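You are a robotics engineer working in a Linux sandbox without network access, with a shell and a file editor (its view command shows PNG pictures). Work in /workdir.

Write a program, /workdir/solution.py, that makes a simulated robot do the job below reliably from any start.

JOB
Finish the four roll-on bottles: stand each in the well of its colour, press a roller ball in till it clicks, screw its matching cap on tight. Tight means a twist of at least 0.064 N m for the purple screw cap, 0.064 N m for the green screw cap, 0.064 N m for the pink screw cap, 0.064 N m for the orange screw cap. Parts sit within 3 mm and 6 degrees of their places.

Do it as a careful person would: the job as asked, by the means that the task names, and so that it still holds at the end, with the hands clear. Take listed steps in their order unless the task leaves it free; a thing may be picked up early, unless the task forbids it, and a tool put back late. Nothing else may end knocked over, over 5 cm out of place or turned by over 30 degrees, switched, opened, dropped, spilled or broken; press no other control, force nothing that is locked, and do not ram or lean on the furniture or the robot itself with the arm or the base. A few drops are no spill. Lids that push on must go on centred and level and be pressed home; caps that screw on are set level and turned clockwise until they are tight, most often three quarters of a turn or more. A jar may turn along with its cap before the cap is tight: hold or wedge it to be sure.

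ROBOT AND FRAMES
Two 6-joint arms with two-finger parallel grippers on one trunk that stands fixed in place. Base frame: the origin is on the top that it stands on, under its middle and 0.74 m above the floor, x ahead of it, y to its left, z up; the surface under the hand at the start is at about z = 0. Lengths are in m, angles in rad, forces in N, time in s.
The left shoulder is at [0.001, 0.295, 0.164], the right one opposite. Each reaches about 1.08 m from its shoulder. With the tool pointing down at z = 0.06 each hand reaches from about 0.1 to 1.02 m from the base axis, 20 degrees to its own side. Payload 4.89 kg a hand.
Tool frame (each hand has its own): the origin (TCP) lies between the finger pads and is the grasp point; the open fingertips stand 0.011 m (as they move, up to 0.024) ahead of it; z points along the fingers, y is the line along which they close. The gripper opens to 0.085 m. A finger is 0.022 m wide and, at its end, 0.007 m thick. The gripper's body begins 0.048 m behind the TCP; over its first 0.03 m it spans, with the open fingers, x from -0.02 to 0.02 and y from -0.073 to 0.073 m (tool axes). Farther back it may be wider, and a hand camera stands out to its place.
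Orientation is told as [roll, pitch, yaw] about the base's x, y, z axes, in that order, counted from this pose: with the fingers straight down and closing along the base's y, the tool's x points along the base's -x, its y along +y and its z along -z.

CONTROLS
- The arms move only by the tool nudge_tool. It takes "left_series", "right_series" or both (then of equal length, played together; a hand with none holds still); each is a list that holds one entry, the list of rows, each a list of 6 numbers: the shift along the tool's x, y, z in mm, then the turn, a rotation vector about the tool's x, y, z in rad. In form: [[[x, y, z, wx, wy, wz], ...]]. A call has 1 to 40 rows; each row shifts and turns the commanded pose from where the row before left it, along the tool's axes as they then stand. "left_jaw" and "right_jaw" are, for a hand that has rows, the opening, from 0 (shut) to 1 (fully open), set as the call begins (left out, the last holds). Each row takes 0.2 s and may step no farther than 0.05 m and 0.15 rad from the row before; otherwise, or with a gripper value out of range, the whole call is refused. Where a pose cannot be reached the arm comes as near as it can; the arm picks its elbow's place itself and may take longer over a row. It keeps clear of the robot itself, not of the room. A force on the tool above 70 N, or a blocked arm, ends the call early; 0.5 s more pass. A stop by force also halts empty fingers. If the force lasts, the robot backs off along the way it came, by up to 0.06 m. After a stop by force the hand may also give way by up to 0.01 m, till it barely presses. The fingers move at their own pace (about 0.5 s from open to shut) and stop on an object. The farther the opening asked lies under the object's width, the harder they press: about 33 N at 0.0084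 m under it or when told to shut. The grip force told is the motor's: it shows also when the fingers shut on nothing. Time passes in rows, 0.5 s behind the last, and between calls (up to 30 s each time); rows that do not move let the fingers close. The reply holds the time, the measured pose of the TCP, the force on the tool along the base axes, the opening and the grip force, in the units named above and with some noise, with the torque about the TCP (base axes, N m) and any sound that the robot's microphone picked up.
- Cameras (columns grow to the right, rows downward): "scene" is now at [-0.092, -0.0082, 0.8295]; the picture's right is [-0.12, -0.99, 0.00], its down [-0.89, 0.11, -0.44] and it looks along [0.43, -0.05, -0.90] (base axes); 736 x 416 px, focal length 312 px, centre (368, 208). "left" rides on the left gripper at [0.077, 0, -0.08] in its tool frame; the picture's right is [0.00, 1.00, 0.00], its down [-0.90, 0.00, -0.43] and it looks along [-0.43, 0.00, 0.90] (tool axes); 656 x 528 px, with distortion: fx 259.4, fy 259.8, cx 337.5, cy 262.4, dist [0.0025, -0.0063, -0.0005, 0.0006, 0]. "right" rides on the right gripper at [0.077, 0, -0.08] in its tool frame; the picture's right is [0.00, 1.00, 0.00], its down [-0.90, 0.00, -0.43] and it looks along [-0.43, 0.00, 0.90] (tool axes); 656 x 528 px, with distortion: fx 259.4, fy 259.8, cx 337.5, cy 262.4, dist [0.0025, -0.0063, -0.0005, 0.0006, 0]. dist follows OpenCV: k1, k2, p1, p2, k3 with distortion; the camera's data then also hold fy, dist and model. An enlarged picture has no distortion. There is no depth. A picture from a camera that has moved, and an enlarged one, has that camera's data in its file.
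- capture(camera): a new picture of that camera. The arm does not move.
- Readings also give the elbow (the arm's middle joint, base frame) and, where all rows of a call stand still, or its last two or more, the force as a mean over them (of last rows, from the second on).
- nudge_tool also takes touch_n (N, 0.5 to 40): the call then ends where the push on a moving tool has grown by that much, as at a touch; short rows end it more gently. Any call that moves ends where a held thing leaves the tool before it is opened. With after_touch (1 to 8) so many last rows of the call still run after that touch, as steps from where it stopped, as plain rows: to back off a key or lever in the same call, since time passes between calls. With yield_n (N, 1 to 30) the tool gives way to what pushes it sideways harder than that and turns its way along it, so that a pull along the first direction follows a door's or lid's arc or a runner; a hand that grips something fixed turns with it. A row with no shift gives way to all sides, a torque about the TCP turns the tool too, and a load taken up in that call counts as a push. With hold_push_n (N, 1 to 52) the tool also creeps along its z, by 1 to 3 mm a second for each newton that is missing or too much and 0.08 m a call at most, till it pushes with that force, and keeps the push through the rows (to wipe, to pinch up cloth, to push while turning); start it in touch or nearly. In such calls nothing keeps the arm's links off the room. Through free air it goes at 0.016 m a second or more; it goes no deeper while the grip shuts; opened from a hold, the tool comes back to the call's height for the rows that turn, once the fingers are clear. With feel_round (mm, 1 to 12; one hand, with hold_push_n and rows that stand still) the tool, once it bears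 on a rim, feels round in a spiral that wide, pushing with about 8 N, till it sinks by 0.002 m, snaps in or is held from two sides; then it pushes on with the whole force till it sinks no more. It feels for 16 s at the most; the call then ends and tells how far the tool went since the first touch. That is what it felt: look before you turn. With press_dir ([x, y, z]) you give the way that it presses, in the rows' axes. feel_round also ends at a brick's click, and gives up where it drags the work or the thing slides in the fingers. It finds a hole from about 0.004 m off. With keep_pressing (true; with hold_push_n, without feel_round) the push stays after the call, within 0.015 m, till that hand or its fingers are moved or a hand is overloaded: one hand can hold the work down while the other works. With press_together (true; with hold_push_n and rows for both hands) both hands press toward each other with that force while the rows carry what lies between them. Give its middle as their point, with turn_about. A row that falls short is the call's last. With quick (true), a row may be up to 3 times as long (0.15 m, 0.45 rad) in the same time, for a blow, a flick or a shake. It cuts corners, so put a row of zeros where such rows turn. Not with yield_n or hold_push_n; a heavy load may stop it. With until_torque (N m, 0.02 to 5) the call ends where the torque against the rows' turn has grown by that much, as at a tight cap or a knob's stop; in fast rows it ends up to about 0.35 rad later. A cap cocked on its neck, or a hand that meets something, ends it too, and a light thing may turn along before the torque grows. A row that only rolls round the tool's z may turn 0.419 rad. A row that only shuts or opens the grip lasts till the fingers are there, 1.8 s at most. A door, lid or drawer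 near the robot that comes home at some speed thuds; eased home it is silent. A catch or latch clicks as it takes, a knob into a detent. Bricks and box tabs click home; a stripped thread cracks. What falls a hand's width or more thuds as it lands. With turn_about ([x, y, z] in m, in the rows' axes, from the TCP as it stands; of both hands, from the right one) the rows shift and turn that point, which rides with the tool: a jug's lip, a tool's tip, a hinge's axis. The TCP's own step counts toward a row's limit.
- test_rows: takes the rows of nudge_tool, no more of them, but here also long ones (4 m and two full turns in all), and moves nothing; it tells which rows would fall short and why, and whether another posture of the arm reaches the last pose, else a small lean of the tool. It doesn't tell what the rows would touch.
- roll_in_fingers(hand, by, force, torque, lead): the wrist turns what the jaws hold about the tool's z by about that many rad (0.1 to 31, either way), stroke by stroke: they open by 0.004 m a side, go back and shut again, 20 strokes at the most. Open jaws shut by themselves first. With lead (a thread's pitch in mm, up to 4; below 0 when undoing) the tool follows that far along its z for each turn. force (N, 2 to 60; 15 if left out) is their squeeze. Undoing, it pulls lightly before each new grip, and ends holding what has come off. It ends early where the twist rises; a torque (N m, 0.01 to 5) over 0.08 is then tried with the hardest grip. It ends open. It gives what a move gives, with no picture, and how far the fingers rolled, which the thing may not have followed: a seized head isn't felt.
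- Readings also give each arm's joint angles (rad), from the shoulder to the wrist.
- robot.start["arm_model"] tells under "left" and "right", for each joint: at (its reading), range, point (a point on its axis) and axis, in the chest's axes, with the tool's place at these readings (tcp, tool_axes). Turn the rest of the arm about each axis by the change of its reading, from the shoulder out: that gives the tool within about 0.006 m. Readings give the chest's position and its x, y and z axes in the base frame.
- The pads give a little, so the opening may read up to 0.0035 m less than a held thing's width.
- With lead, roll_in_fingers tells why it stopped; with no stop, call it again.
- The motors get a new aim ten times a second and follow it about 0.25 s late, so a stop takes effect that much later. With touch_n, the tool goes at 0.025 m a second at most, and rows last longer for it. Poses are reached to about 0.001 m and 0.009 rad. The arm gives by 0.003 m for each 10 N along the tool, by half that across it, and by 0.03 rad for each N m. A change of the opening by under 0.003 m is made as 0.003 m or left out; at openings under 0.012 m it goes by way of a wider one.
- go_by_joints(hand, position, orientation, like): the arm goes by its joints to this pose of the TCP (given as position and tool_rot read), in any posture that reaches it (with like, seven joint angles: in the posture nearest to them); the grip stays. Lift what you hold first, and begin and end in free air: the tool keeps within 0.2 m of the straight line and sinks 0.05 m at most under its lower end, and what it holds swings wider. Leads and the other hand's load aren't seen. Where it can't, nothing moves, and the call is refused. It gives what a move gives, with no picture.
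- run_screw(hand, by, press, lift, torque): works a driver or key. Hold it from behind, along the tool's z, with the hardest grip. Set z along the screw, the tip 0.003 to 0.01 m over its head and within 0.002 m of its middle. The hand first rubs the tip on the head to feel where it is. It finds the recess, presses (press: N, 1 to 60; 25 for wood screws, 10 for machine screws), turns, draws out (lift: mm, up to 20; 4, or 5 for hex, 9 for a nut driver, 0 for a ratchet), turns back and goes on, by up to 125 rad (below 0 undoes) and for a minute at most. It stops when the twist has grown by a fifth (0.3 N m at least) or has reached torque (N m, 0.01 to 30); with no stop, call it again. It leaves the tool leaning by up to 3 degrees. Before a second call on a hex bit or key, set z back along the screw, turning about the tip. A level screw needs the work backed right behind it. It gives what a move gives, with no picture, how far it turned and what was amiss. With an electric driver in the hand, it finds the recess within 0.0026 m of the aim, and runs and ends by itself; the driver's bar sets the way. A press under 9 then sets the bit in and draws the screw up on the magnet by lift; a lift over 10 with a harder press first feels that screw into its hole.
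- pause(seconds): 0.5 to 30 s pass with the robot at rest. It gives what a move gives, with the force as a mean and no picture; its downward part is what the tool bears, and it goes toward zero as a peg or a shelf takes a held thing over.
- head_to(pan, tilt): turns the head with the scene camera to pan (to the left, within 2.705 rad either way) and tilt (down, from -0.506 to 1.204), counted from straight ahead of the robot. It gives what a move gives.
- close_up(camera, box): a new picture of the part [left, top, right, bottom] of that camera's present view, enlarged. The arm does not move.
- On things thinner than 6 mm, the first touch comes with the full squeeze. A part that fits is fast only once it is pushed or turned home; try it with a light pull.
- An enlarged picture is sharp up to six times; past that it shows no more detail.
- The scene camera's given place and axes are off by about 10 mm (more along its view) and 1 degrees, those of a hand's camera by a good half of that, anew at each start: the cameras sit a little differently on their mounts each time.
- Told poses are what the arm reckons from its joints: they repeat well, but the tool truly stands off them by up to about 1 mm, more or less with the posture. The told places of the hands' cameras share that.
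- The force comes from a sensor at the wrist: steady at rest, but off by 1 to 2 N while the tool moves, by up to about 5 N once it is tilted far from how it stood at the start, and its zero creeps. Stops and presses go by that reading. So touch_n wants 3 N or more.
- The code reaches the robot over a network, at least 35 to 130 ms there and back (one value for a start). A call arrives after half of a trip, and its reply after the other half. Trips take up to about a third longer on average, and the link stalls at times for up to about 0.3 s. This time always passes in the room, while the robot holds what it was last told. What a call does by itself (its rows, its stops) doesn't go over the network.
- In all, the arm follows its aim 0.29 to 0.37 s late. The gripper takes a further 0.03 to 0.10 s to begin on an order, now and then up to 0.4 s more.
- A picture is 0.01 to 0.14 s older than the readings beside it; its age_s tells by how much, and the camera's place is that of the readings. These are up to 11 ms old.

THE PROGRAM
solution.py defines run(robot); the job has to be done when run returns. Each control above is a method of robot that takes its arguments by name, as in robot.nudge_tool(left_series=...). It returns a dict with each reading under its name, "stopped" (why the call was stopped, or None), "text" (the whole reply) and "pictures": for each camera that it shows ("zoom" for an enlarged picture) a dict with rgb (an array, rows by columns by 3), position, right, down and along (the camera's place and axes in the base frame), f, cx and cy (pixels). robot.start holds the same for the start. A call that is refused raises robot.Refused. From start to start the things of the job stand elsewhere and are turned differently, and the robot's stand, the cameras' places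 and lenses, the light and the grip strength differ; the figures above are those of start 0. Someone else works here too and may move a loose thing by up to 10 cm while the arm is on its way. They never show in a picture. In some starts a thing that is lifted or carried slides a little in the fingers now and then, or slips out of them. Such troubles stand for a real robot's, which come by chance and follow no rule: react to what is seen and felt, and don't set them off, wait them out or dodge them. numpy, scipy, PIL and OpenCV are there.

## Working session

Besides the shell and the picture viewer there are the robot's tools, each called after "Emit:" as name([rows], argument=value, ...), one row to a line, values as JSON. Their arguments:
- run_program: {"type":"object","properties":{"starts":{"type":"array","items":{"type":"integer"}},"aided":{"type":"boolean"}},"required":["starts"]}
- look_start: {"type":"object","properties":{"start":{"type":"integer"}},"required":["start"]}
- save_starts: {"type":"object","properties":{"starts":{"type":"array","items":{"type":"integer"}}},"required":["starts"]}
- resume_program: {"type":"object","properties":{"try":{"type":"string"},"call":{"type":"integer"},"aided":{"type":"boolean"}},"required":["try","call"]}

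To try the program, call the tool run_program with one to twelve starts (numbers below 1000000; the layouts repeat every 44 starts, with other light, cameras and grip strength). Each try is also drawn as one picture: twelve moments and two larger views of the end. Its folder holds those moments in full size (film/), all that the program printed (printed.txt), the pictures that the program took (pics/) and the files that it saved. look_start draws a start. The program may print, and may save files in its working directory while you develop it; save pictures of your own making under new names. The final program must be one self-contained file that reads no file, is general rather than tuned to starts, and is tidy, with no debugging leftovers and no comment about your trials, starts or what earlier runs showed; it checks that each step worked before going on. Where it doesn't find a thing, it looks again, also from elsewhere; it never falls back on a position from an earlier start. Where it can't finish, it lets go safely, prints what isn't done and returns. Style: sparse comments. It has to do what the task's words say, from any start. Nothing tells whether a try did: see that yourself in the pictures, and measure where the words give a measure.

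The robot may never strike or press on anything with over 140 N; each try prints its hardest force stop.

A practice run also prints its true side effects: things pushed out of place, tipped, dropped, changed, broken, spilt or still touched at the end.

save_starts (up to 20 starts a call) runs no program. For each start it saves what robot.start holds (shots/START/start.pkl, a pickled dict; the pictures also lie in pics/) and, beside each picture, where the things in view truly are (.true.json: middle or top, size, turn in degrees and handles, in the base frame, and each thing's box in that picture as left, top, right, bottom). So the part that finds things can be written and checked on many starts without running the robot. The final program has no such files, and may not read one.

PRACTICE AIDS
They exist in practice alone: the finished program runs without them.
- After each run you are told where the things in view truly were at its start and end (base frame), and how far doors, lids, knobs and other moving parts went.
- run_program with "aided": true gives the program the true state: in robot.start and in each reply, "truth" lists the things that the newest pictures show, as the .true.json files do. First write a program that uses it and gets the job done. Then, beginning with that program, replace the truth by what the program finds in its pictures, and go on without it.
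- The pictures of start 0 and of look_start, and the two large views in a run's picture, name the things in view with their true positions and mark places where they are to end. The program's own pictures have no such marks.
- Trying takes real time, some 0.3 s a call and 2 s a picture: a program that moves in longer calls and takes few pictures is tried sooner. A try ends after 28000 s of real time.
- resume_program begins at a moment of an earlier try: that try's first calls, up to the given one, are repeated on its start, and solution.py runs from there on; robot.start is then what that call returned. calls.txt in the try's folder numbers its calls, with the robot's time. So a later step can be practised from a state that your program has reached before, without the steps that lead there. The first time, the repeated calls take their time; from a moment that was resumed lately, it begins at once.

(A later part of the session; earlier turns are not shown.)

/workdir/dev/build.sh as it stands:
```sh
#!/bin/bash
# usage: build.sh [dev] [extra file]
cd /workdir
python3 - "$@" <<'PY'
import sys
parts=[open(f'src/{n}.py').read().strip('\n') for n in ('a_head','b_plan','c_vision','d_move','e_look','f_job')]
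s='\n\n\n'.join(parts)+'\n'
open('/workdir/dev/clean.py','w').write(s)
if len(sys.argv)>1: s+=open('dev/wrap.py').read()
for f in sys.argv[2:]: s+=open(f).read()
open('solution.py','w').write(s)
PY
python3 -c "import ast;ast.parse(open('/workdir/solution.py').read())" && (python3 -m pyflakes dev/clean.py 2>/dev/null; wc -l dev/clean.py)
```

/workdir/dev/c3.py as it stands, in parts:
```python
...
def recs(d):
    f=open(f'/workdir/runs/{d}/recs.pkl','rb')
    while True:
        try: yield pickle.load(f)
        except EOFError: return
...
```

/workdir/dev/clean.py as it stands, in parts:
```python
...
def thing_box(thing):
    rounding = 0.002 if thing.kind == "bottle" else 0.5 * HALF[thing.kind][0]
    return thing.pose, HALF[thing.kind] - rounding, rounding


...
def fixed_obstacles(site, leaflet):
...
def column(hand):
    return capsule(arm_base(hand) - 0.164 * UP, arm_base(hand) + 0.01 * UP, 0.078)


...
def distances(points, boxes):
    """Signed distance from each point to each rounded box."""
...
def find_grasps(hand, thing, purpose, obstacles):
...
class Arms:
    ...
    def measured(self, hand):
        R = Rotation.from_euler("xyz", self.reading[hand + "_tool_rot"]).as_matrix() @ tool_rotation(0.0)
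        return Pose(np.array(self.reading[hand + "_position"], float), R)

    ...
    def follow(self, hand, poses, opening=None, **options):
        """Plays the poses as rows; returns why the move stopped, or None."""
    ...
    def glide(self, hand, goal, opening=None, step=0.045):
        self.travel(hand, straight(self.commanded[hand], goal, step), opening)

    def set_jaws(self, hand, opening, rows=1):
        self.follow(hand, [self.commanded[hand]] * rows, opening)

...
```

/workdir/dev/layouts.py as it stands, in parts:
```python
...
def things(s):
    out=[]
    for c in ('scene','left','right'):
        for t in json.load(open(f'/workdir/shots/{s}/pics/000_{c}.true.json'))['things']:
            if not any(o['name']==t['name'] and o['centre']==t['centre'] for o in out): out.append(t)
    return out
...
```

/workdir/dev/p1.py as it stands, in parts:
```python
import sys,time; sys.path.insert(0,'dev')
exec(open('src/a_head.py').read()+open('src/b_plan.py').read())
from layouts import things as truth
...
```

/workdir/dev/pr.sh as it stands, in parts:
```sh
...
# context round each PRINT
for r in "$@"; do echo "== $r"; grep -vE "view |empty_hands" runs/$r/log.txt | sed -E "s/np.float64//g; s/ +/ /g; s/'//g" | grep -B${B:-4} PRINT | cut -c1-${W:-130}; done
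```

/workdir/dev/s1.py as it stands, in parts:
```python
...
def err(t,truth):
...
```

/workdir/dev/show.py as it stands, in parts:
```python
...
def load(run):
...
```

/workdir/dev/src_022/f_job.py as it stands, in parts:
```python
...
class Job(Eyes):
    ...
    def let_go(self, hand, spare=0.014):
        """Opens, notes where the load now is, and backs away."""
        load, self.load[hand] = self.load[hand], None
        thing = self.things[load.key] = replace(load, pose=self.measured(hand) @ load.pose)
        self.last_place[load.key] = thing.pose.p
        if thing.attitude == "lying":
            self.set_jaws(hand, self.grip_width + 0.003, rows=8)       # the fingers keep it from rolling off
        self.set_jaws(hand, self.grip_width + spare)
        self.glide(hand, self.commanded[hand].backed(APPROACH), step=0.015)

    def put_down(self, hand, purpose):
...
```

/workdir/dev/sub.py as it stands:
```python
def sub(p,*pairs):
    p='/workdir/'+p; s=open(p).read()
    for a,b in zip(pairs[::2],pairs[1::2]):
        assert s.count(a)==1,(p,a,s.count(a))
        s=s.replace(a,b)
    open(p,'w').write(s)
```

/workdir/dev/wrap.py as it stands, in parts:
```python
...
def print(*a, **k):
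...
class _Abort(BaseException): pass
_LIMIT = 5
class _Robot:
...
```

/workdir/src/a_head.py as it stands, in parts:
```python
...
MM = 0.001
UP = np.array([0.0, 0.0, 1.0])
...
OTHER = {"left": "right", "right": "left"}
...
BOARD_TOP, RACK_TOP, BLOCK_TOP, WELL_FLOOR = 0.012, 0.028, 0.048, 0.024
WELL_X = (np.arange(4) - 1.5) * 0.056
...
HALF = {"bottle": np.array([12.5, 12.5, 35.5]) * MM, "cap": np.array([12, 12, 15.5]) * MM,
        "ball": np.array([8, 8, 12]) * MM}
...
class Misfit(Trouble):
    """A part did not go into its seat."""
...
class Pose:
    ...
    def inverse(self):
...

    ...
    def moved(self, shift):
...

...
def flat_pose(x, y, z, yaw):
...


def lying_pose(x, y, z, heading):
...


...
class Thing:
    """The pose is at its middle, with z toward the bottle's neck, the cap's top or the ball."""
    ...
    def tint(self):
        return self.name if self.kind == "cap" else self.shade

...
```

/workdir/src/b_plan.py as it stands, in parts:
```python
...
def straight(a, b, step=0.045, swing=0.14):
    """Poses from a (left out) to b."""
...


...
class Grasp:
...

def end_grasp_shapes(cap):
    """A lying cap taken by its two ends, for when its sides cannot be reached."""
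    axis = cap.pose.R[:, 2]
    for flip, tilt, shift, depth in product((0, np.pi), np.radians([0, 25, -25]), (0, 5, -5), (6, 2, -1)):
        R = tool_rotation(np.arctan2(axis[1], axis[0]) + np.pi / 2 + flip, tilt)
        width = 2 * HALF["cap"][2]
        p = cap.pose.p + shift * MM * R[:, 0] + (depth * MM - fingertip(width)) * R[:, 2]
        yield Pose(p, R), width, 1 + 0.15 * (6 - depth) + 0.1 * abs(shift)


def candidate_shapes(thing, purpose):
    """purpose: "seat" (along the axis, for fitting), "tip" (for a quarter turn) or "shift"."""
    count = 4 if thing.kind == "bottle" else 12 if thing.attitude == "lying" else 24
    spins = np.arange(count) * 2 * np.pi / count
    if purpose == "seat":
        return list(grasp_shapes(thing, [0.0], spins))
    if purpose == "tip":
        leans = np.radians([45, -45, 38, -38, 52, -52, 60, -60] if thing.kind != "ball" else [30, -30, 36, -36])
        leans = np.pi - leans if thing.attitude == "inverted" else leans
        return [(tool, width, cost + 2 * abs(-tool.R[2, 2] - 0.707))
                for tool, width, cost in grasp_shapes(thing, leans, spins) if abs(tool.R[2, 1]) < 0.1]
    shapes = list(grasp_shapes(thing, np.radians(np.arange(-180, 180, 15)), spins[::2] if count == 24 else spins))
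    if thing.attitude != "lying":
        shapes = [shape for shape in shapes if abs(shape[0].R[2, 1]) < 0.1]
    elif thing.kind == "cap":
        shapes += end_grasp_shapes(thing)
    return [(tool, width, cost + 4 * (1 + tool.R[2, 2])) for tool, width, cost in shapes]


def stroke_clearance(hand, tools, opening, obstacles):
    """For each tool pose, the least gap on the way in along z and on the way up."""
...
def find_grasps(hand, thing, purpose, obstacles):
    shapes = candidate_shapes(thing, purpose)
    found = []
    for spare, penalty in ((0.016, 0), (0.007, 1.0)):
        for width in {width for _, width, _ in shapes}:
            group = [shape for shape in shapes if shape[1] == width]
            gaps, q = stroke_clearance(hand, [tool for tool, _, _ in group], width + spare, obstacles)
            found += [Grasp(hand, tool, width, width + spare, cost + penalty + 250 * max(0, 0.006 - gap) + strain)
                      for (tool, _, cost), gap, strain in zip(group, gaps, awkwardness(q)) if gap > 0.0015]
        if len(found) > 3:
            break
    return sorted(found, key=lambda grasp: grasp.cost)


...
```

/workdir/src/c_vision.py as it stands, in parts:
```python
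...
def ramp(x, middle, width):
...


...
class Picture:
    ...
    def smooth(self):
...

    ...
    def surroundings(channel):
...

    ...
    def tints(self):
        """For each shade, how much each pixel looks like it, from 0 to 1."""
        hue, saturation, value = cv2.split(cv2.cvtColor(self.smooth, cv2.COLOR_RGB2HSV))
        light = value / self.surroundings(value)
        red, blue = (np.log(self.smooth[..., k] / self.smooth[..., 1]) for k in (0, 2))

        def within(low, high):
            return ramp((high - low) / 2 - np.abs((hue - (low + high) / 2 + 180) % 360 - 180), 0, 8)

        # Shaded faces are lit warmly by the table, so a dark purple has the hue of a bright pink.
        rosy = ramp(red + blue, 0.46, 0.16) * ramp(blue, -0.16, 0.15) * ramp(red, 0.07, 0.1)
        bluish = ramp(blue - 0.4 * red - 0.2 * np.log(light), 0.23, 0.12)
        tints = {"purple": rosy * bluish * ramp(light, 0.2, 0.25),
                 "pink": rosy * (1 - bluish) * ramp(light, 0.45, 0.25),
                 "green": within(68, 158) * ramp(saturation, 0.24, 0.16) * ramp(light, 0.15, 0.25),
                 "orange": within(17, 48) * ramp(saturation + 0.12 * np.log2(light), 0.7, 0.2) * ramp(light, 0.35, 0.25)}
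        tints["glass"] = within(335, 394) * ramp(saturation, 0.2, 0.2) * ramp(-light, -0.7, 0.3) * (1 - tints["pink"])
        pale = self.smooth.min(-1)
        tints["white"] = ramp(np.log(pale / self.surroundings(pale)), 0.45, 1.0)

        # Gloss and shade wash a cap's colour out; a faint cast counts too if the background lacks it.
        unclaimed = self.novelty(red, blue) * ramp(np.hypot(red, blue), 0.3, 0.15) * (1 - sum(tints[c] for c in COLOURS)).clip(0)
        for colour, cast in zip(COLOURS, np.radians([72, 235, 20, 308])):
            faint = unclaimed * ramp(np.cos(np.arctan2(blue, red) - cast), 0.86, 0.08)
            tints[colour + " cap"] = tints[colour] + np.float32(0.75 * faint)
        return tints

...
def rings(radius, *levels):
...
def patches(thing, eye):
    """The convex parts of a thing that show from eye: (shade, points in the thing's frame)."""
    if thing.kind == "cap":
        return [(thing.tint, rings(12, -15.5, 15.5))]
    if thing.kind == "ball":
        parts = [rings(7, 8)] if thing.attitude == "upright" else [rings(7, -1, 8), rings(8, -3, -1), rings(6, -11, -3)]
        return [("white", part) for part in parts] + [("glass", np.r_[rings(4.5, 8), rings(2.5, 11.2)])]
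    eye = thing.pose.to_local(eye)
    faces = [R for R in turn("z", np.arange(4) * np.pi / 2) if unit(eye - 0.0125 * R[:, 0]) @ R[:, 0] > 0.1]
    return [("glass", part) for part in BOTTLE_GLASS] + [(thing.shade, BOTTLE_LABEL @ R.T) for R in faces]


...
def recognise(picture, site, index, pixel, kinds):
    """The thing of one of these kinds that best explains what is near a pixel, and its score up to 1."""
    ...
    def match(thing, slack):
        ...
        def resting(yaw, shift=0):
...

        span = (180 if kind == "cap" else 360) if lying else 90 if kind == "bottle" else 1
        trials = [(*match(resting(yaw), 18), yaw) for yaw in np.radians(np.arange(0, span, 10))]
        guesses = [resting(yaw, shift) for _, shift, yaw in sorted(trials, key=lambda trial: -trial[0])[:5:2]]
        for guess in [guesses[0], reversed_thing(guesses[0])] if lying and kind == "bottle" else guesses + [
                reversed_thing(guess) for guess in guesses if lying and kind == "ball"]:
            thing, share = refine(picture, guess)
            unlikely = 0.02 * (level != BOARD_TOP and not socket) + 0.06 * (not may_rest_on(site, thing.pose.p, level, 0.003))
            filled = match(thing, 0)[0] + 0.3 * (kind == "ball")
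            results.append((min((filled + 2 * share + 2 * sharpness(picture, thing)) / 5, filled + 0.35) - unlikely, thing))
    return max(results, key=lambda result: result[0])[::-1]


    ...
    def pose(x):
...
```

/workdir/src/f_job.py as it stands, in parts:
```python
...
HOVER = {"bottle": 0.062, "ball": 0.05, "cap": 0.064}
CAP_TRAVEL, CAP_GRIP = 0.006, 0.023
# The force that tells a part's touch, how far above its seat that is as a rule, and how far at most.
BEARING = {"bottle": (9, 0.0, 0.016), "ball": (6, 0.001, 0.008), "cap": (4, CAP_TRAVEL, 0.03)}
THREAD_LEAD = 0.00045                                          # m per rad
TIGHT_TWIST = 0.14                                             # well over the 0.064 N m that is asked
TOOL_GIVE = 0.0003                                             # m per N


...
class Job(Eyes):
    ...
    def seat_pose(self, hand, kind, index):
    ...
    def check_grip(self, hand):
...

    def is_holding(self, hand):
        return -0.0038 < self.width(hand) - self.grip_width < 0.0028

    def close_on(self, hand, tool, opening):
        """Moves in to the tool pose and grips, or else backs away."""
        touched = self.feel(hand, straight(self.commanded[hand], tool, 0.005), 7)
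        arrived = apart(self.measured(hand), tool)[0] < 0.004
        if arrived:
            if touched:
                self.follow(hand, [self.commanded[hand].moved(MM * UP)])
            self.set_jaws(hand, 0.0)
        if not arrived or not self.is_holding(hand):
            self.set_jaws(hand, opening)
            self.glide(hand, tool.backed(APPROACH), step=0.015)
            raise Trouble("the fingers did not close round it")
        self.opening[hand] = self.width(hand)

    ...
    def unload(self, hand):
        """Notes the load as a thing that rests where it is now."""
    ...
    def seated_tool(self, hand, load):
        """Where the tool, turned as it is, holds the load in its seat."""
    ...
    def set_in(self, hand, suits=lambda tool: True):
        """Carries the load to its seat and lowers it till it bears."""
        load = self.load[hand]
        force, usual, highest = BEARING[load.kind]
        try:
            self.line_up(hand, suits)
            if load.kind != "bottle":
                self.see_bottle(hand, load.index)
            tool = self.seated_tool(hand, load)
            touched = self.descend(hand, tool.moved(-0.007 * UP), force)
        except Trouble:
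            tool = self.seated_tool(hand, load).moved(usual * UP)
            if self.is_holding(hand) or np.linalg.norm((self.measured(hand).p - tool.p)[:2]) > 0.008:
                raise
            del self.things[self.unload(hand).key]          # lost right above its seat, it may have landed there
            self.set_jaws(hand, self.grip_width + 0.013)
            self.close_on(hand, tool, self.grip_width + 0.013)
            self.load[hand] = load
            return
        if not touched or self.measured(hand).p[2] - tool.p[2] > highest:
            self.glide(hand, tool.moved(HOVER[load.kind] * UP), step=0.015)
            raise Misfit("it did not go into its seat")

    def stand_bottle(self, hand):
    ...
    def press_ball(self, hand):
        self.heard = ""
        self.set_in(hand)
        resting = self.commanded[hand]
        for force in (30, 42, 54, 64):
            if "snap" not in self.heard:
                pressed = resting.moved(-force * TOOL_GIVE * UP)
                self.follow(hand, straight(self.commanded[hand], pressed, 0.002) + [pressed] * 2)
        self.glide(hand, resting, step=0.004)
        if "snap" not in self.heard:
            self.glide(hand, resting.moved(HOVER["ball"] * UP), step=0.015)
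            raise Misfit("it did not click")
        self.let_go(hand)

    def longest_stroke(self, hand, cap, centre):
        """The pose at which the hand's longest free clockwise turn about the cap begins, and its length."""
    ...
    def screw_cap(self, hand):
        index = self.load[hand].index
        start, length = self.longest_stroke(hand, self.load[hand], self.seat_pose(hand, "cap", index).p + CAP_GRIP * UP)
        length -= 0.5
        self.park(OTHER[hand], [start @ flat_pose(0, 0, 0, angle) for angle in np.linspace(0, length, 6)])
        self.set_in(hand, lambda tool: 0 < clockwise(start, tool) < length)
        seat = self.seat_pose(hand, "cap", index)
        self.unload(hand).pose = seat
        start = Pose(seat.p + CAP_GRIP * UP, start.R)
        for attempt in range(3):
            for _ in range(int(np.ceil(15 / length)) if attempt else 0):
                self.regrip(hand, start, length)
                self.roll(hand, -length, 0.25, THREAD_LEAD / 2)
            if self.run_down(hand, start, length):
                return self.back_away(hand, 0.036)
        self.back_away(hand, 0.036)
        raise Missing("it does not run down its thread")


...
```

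View /workdir/dev/m.png

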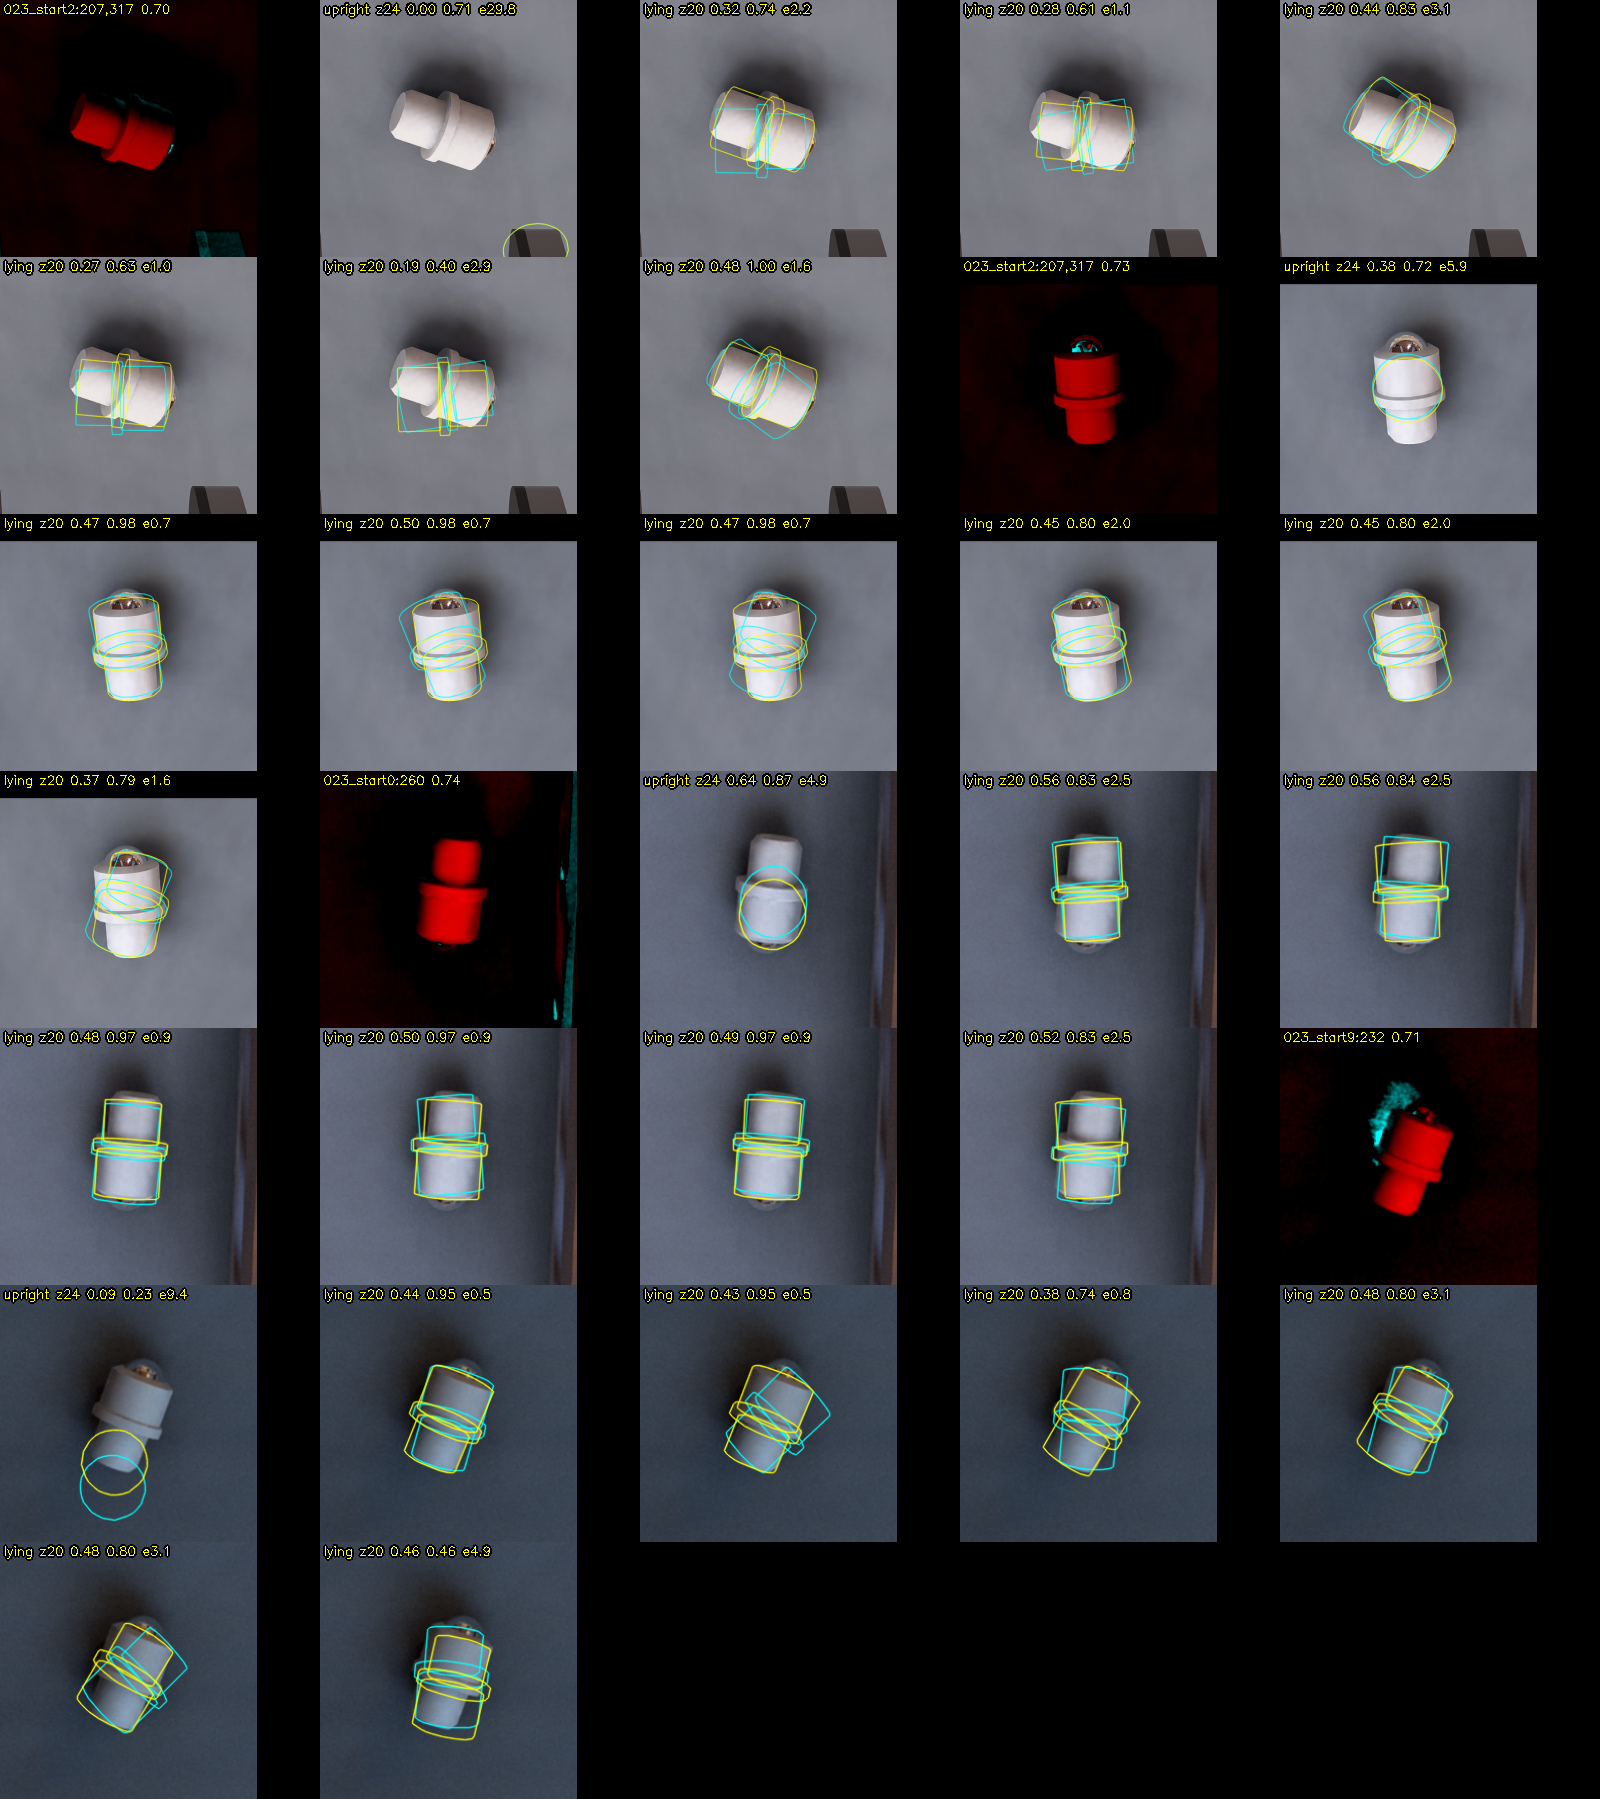

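```bash
cd /workdir && cat > /tmp/p6.py <<'EOF'
import sys; sys.path.insert(0,'/workdir/dev')
from sub import sub
sub('src/a_head.py','''return self.name if self.kind == "cap" else self.shade''','''return self.shade if self.kind == "bottle" else self.name''')
sub('src/c_vision.py',
'''        pale = self.smooth.min(-1)
        tints["white"] = ramp(np.log(pale / self.surroundings(pale)), 0.45, 1.0)
''','''        pale = np.log(self.smooth.min(-1) / self.surroundings(self.smooth.min(-1)))
        tints["white"], tints["roller ball"] = ramp(pale, 0.45, 1.0), ramp(pale, 0.2, 1.2)
''',
'''rings(6, -11, -3)]
        return [("white", part) for part in parts]''','''rings(5.6, -11, -3)]
        return [(thing.tint, part) for part in parts]''',
'''            filled = match(thing, 0)[0] + 0.3 * (kind == "ball")
''','''            filled = match(thing, 0)[0] + 0.3 * (kind == "ball")
''')
sub('src/b_plan.py',
'''def end_grasp_shapes(cap):
    """A lying cap taken by its two ends, for when its sides cannot be reached."""
    axis = cap.pose.R[:, 2]
''','''def end_grasp_shapes(thing):
    """A lying thing taken by its two ends, for when its sides cannot be reached."""
    axis, width = thing.pose.R[:, 2], 2 * HALF[thing.kind][2]
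''',
'''(0, 5, -5), (6, 2, -1)):''','''(0, 5, -5), (5, 2, -1)):''',
'''        width = 2 * HALF["cap"][2]
        p = cap.pose.p +''','''        p = thing.pose.p +''',
'''        yield Pose(p, R), width, 1 + 0.15 * (6 - depth) + 0.1 * abs(shift)''',
'''        if depth > 0 or thing.kind == "cap":
            yield Pose(p, R), width, (1 if thing.kind == "cap" else 3) + 0.15 * (6 - depth) + 0.1 * abs(shift)''',
'''    if thing.attitude != "lying":
        shapes = [shape for shape in shapes if abs(shape[0].R[2, 1]) < 0.1]
    elif thing.kind == "cap":
        shapes += end_grasp_shapes(thing)
''','''    if thing.attitude == "lying":
        shapes += end_grasp_shapes(thing)
    else:
        shapes = [shape for shape in shapes if abs(shape[0].R[2, 1]) < 0.1]
''',
'''            gaps, q = stroke_clearance(hand, [tool for tool, _, _ in group], width + spare, obstacles)
            found += [Grasp(hand, tool, width, width + spare, cost''','''            opening = min(width + spare, 0.085)
            gaps, q = stroke_clearance(hand, [tool for tool, _, _ in group], opening, obstacles)
            found += [Grasp(hand, tool, width, opening, cost''')
sub('src/f_job.py',
'''CAP_TRAVEL, CAP_GRIP = 0.006, 0.023
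# The force that tells a part's touch, how far above its seat that is as a rule, and how far at most.
BEARING = {"bottle": (9, 0.0, 0.016), "ball": (6, 0.001, 0.008), "cap": (4, CAP_TRAVEL, 0.03)}
''','''REGRIP = {"bottle": 0.022, "ball": 0.0265, "cap": 0.023}       # the tool's height over that to take it in its seat
TOUCH = {"bottle": 9, "ball": 6, "cap": 4}
HIGHEST_TOUCH = {"bottle": 0.016, "ball": 0.008, "cap": 0.03}  # any higher, and it has met a rim
CAP_TRAVEL = 0.006
''',
'''TOOL_GIVE = 0.0003                                             # m per N
''','',
'''    def close_on(self, hand, tool, opening):''','''    def close_on(self, hand, tool, opening, excess=0.0028):''',
'''        if not arrived or not self.is_holding(hand):''','''        if not arrived or not self.is_holding(hand, excess):''',
'''    def is_holding(self, hand):
        return -0.0038 < self.width(hand) - self.grip_width < 0.0028''','''    def is_holding(self, hand, excess=0.0028):
        return -0.0038 < self.width(hand) - self.grip_width < excess''',
'''        force, usual, highest = BEARING[load.kind]
''','',
'''tool.moved(-0.007 * UP), force)
        except Trouble:
            tool = self.seated_tool(hand, load).moved(usual * UP)
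            if self.is_holding(hand) or np.linalg.norm((self.measured(hand).p - tool.p)[:2]) > 0.008:
                raise
            del self.things[self.unload(hand).key]          # lost right above its seat, it may have landed there
            self.set_jaws(hand, self.grip_width + 0.013)
            self.close_on(hand, tool, self.grip_width + 0.013)
            self.load[hand] = load
            return
        if not touched or self.measured(hand).p[2] - tool.p[2] > highest:
            self.glide(hand, tool.moved(HOVER[load.kind] * UP), step=0.015)
            raise Misfit("it did not go into its seat")
''','''tool.moved(-0.007 * UP), TOUCH[load.kind])
        except Trouble:
            if self.is_holding(hand) or np.linalg.norm((self.measured(hand).p - self.seated_tool(hand, load).p)[:2]) > 0.008:
                raise
            return self.retake(hand)
        if not touched or self.measured(hand).p[2] - tool.p[2] > HIGHEST_TOUCH[load.kind]:
            self.glide(hand, tool.moved(HOVER[load.kind] * UP), step=0.015)
            raise Misfit("it did not go into its seat")

    def retake(self, hand):
        """A load that slipped out right above its seat may well have landed in it."""
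        lost = self.things.pop(self.unload(hand).key)
        seat = self.seat_pose(hand, lost.kind, lost.index)
        tool = Pose(seat.p + REGRIP[lost.kind] * UP, self.commanded[hand].R)
        self.set_jaws(hand, self.grip_width + 0.017)
        self.close_on(hand, tool, self.grip_width + 0.017, excess=0.012)
        self.load[hand] = replace(lost, pose=tool.inverse() @ seat)
        self.check_grip(hand)
''',
'''        for force in (30, 42, 54, 64):
            if "snap" not in self.heard:
                pressed = resting.moved(-force * TOOL_GIVE * UP)
                self.follow(hand, straight(self.commanded[hand], pressed, 0.002) + [pressed] * 2)
''','''        for depth in np.arange(9, 28, 3.5) * MM:            # the arm gives way, so depth turns into force
            if "snap" in self.heard or self.reading[hand + "_force"][2] > 47:
                break
            pressed = resting.moved(-depth * UP)
            self.follow(hand, straight(self.commanded[hand], pressed, 0.002) + [pressed] * 2)
''',
'''        start, length = self.longest_stroke(hand, self.load[hand], self.seat_pose(hand, "cap", index).p + CAP_GRIP * UP)''',
'''        start, length = self.longest_stroke(hand, self.load[hand], self.seat_pose(hand, "cap", index).p + REGRIP["cap"] * UP)''',
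'''        start = Pose(seat.p + CAP_GRIP * UP, start.R)''','''        start = Pose(seat.p + REGRIP["cap"] * UP, start.R)''')
EOF
python3 /tmp/p6.py && dev/build.sh && cat > dev/s5.py <<'EOF'
import sys,os,time; sys.path.insert(0,'/workdir/dev')
from s1 import *
from multiprocessing import Pool
cv2.setNumThreads(1)
def job(a):
    d,r=a; p=pic(r); t,sc=recognise(p,Pose(*r['site']),r['index'],r['pixel'],r['kinds'])
    if not t: return None
    c=min([x for x in r['truth'] if 'ball' in x['name']],key=lambda x:np.linalg.norm(t.pose.p-x['centre']),default=None)
    return d,r['n'],t.attitude,round(float(sc),2),round(float(err(t,r['truth'])),1),c and c['tilt']
A=[(d,r) for d in sys.argv[1:] for r in recs(d) if r['tag']=='see' and r['kinds']==['ball']]
R=[x for x in Pool(2).map(job,A,4) if x]
for att in ('upright','lying'):
    ok=lambda x: x[4]<2.1 and (x[5]>45)==(att=='lying')
    print(att,'true',sorted(x[3] for x in R if x[2]==att and ok(x))[:14],max(x[4] for x in R if x[2]==att and ok(x)))
    print(att,'false',sorted([x for x in R if x[2]==att and not ok(x)],key=lambda x:-x[3])[:7])
EOF
python3 dev/s5.py 023_start0 023_start2 023_start3 023_start9 022_start6 022_start9 020_start0
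```

```text
1621 dev/clean.py
upright true [0.72, 0.76, 0.77, 0.77, 0.78, 0.78, 0.78, 0.78, 0.79, 0.79, 0.8, 0.8, 0.8, 0.8] 1.5
upright false [('023_start2', 153, 'upright', 0.85, 4.7, 23), ('020_start0', 203, 'upright', 0.39, 284.7, 0), ('020_start0', 363, 'upright', 0.32, 100.4, 0), ('020_start0', 294, 'upright', 0.27, 275.1, 0), ('023_start9', 607, 'upright', 0.23, 465.3, 0), ('023_start9', 601, 'upright', 0.17, 604.3, 0), ('020_start0', 249, 'upright', 0.17, 436.8, 0)]
lying true [0.73, 0.74, 0.77, 0.8, 0.83, 0.84, 0.84, 0.84, 0.85, 0.86, 0.88, 0.89, 0.9, 0.91] 1.4
lying false [('020_start0', 173, 'lying', 0.73, 45.5, 0), ('023_start2', 157, 'lying', 0.62, 16.2, 23), ('023_start9', 418, 'lying', 0.53, 208.6, 32), ('020_start0', 355, 'lying', 0.53, 386.5, 0), ('023_start9', 419, 'lying', 0.52, 212.0, 32), ('020_start0', 349, 'lying', 0.52, 162.8, 0), ('023_start9', 543, 'lying', 0.5, 256.4, 0)]
```

```bash
cd /workdir && cat > /tmp/p7.py <<'EOF'
import sys; sys.path.insert(0,'/workdir/dev')
from sub import sub
sub('src/a_head.py','''        return self.shade if self.kind == "bottle" else self.name''','''        if self.kind == "ball" and self.attitude == "lying":
            return "dull white"
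        return self.name if self.kind == "cap" else self.shade''')
sub('src/c_vision.py','tints["roller ball"]','tints["dull white"]')
EOF
python3 /tmp/p7.py && dev/build.sh && python3 dev/s5.py 023_start0 023_start2 023_start3 023_start9 022_start6 022_start9 020_start0; cat > dev/g4.py <<'EOF'
import sys; sys.path.insert(0,'/workdir/dev')
from clean import *
from multiprocessing import Pool
site=flat_pose(0.294,-0.034,0,np.radians(-85))
fixed=fixed_obstacles(site,None)
def one(a):
    kind,seed=a; rng=np.random.default_rng(seed)
    others=[thing_box(Thing('bottle',i,site@flat_pose(WELL_X[i],0,0.0595,0))) for i in range(4)]
    while True:
        x,y=rng.uniform(-0.17,0.35),rng.uniform(-0.09,0.14); top=abs(x)<0.115 and abs(y)<0.037
        t=Thing(kind,0,site@lying_pose(x,y,(BLOCK_TOP if top else BOARD_TOP)+HALF[kind][0],rng.uniform(0,6.28)))
        pts=t.pose.p+np.outer(np.linspace(-1,1,7)*(HALF[kind][2]-HALF[kind][0]*0.5),t.pose.R[:,2])
        d=distances(pts,fixed[3 if top else 2:4]+others).min()-HALF[kind][0]
        if 0<d<0.025: break
    ok=any(find_grasps(h,t,'shift',fixed+others+[column(OTHER[h])]) for h in ('right','left'))
    return kind,x,y,top,d,ok,t.pose.R[:2,2]@site.R[:2,0]
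R=Pool(2).map(one,[(k,s) for k in HALF for s in range(150)])
for k in HALF:
    g=[r for r in R if r[0]==k]
    print(k,'top',np.mean([r[5] for r in g if r[3]] or [9]).round(2),sum(r[3] for r in g),[ (lo,np.mean([r[5] for r in g if not r[3] and lo<=r[4]*1000<lo+5]).round(2)) for lo in range(0,25,5)])
EOF
python3 dev/g4.py | sed 's/np.float64//g'
```

```text
1623 dev/clean.py
upright true [0.75, 0.81, 0.82, 0.82, 0.83, 0.84, 0.85, 0.85, 0.86, 0.86, 0.87, 0.87, 0.87, 0.88] 1.4
upright false [('023_start2', 153, 'upright', 0.91, 4.7, 23), ('023_start2', 157, 'upright', 0.65, 5.2, 23), ('023_start9', 222, 'upright', 0.48, 38.6, 95), ('023_start9', 362, 'upright', 0.44, 75.9, 0), ('023_start9', 414, 'upright', 0.41, 396.2, 0), ('020_start0', 362, 'upright', 0.39, 77.1, 0), ('020_start0', 363, 'upright', 0.36, 100.1, 0)]
lying true [0.73, 0.74, 0.77, 0.8, 0.83, 0.84, 0.84, 0.84, 0.85, 0.86, 0.88, 0.89, 0.9, 0.91] 1.4
lying false [('020_start0', 173, 'lying', 0.73, 45.5, 0), ('023_start9', 418, 'lying', 0.53, 208.6, 32), ('020_start0', 355, 'lying', 0.53, 386.5, 0), ('023_start9', 419, 'lying', 0.52, 212.0, 32), ('020_start0', 349, 'lying', 0.52, 162.8, 0), ('023_start9', 543, 'lying', 0.5, 256.4, 0), ('020_start0', 342, 'lying', 0.49, 373.9, 0)]
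bottle top 1.0 8 [(0, (0.98)), (5, (1.0)), (10, (1.0)), (15, (1.0)), (20, (1.0))]
cap top 0.94 16 [(0, (0.91)), (5, (1.0)), (10, (1.0)), (15, (1.0)), (20, (1.0))]
ball top 0.89 27 [(0, (0.68)), (5, (0.94)), (10, (1.0)), (15, (1.0)), (20, (1.0))]
```

```bash
cd /workdir && sed -i 's/^_LIMIT = 5/_LIMIT = 8/' dev/wrap.py && dev/build.sh dev
```

```text
1623 dev/clean.py
```

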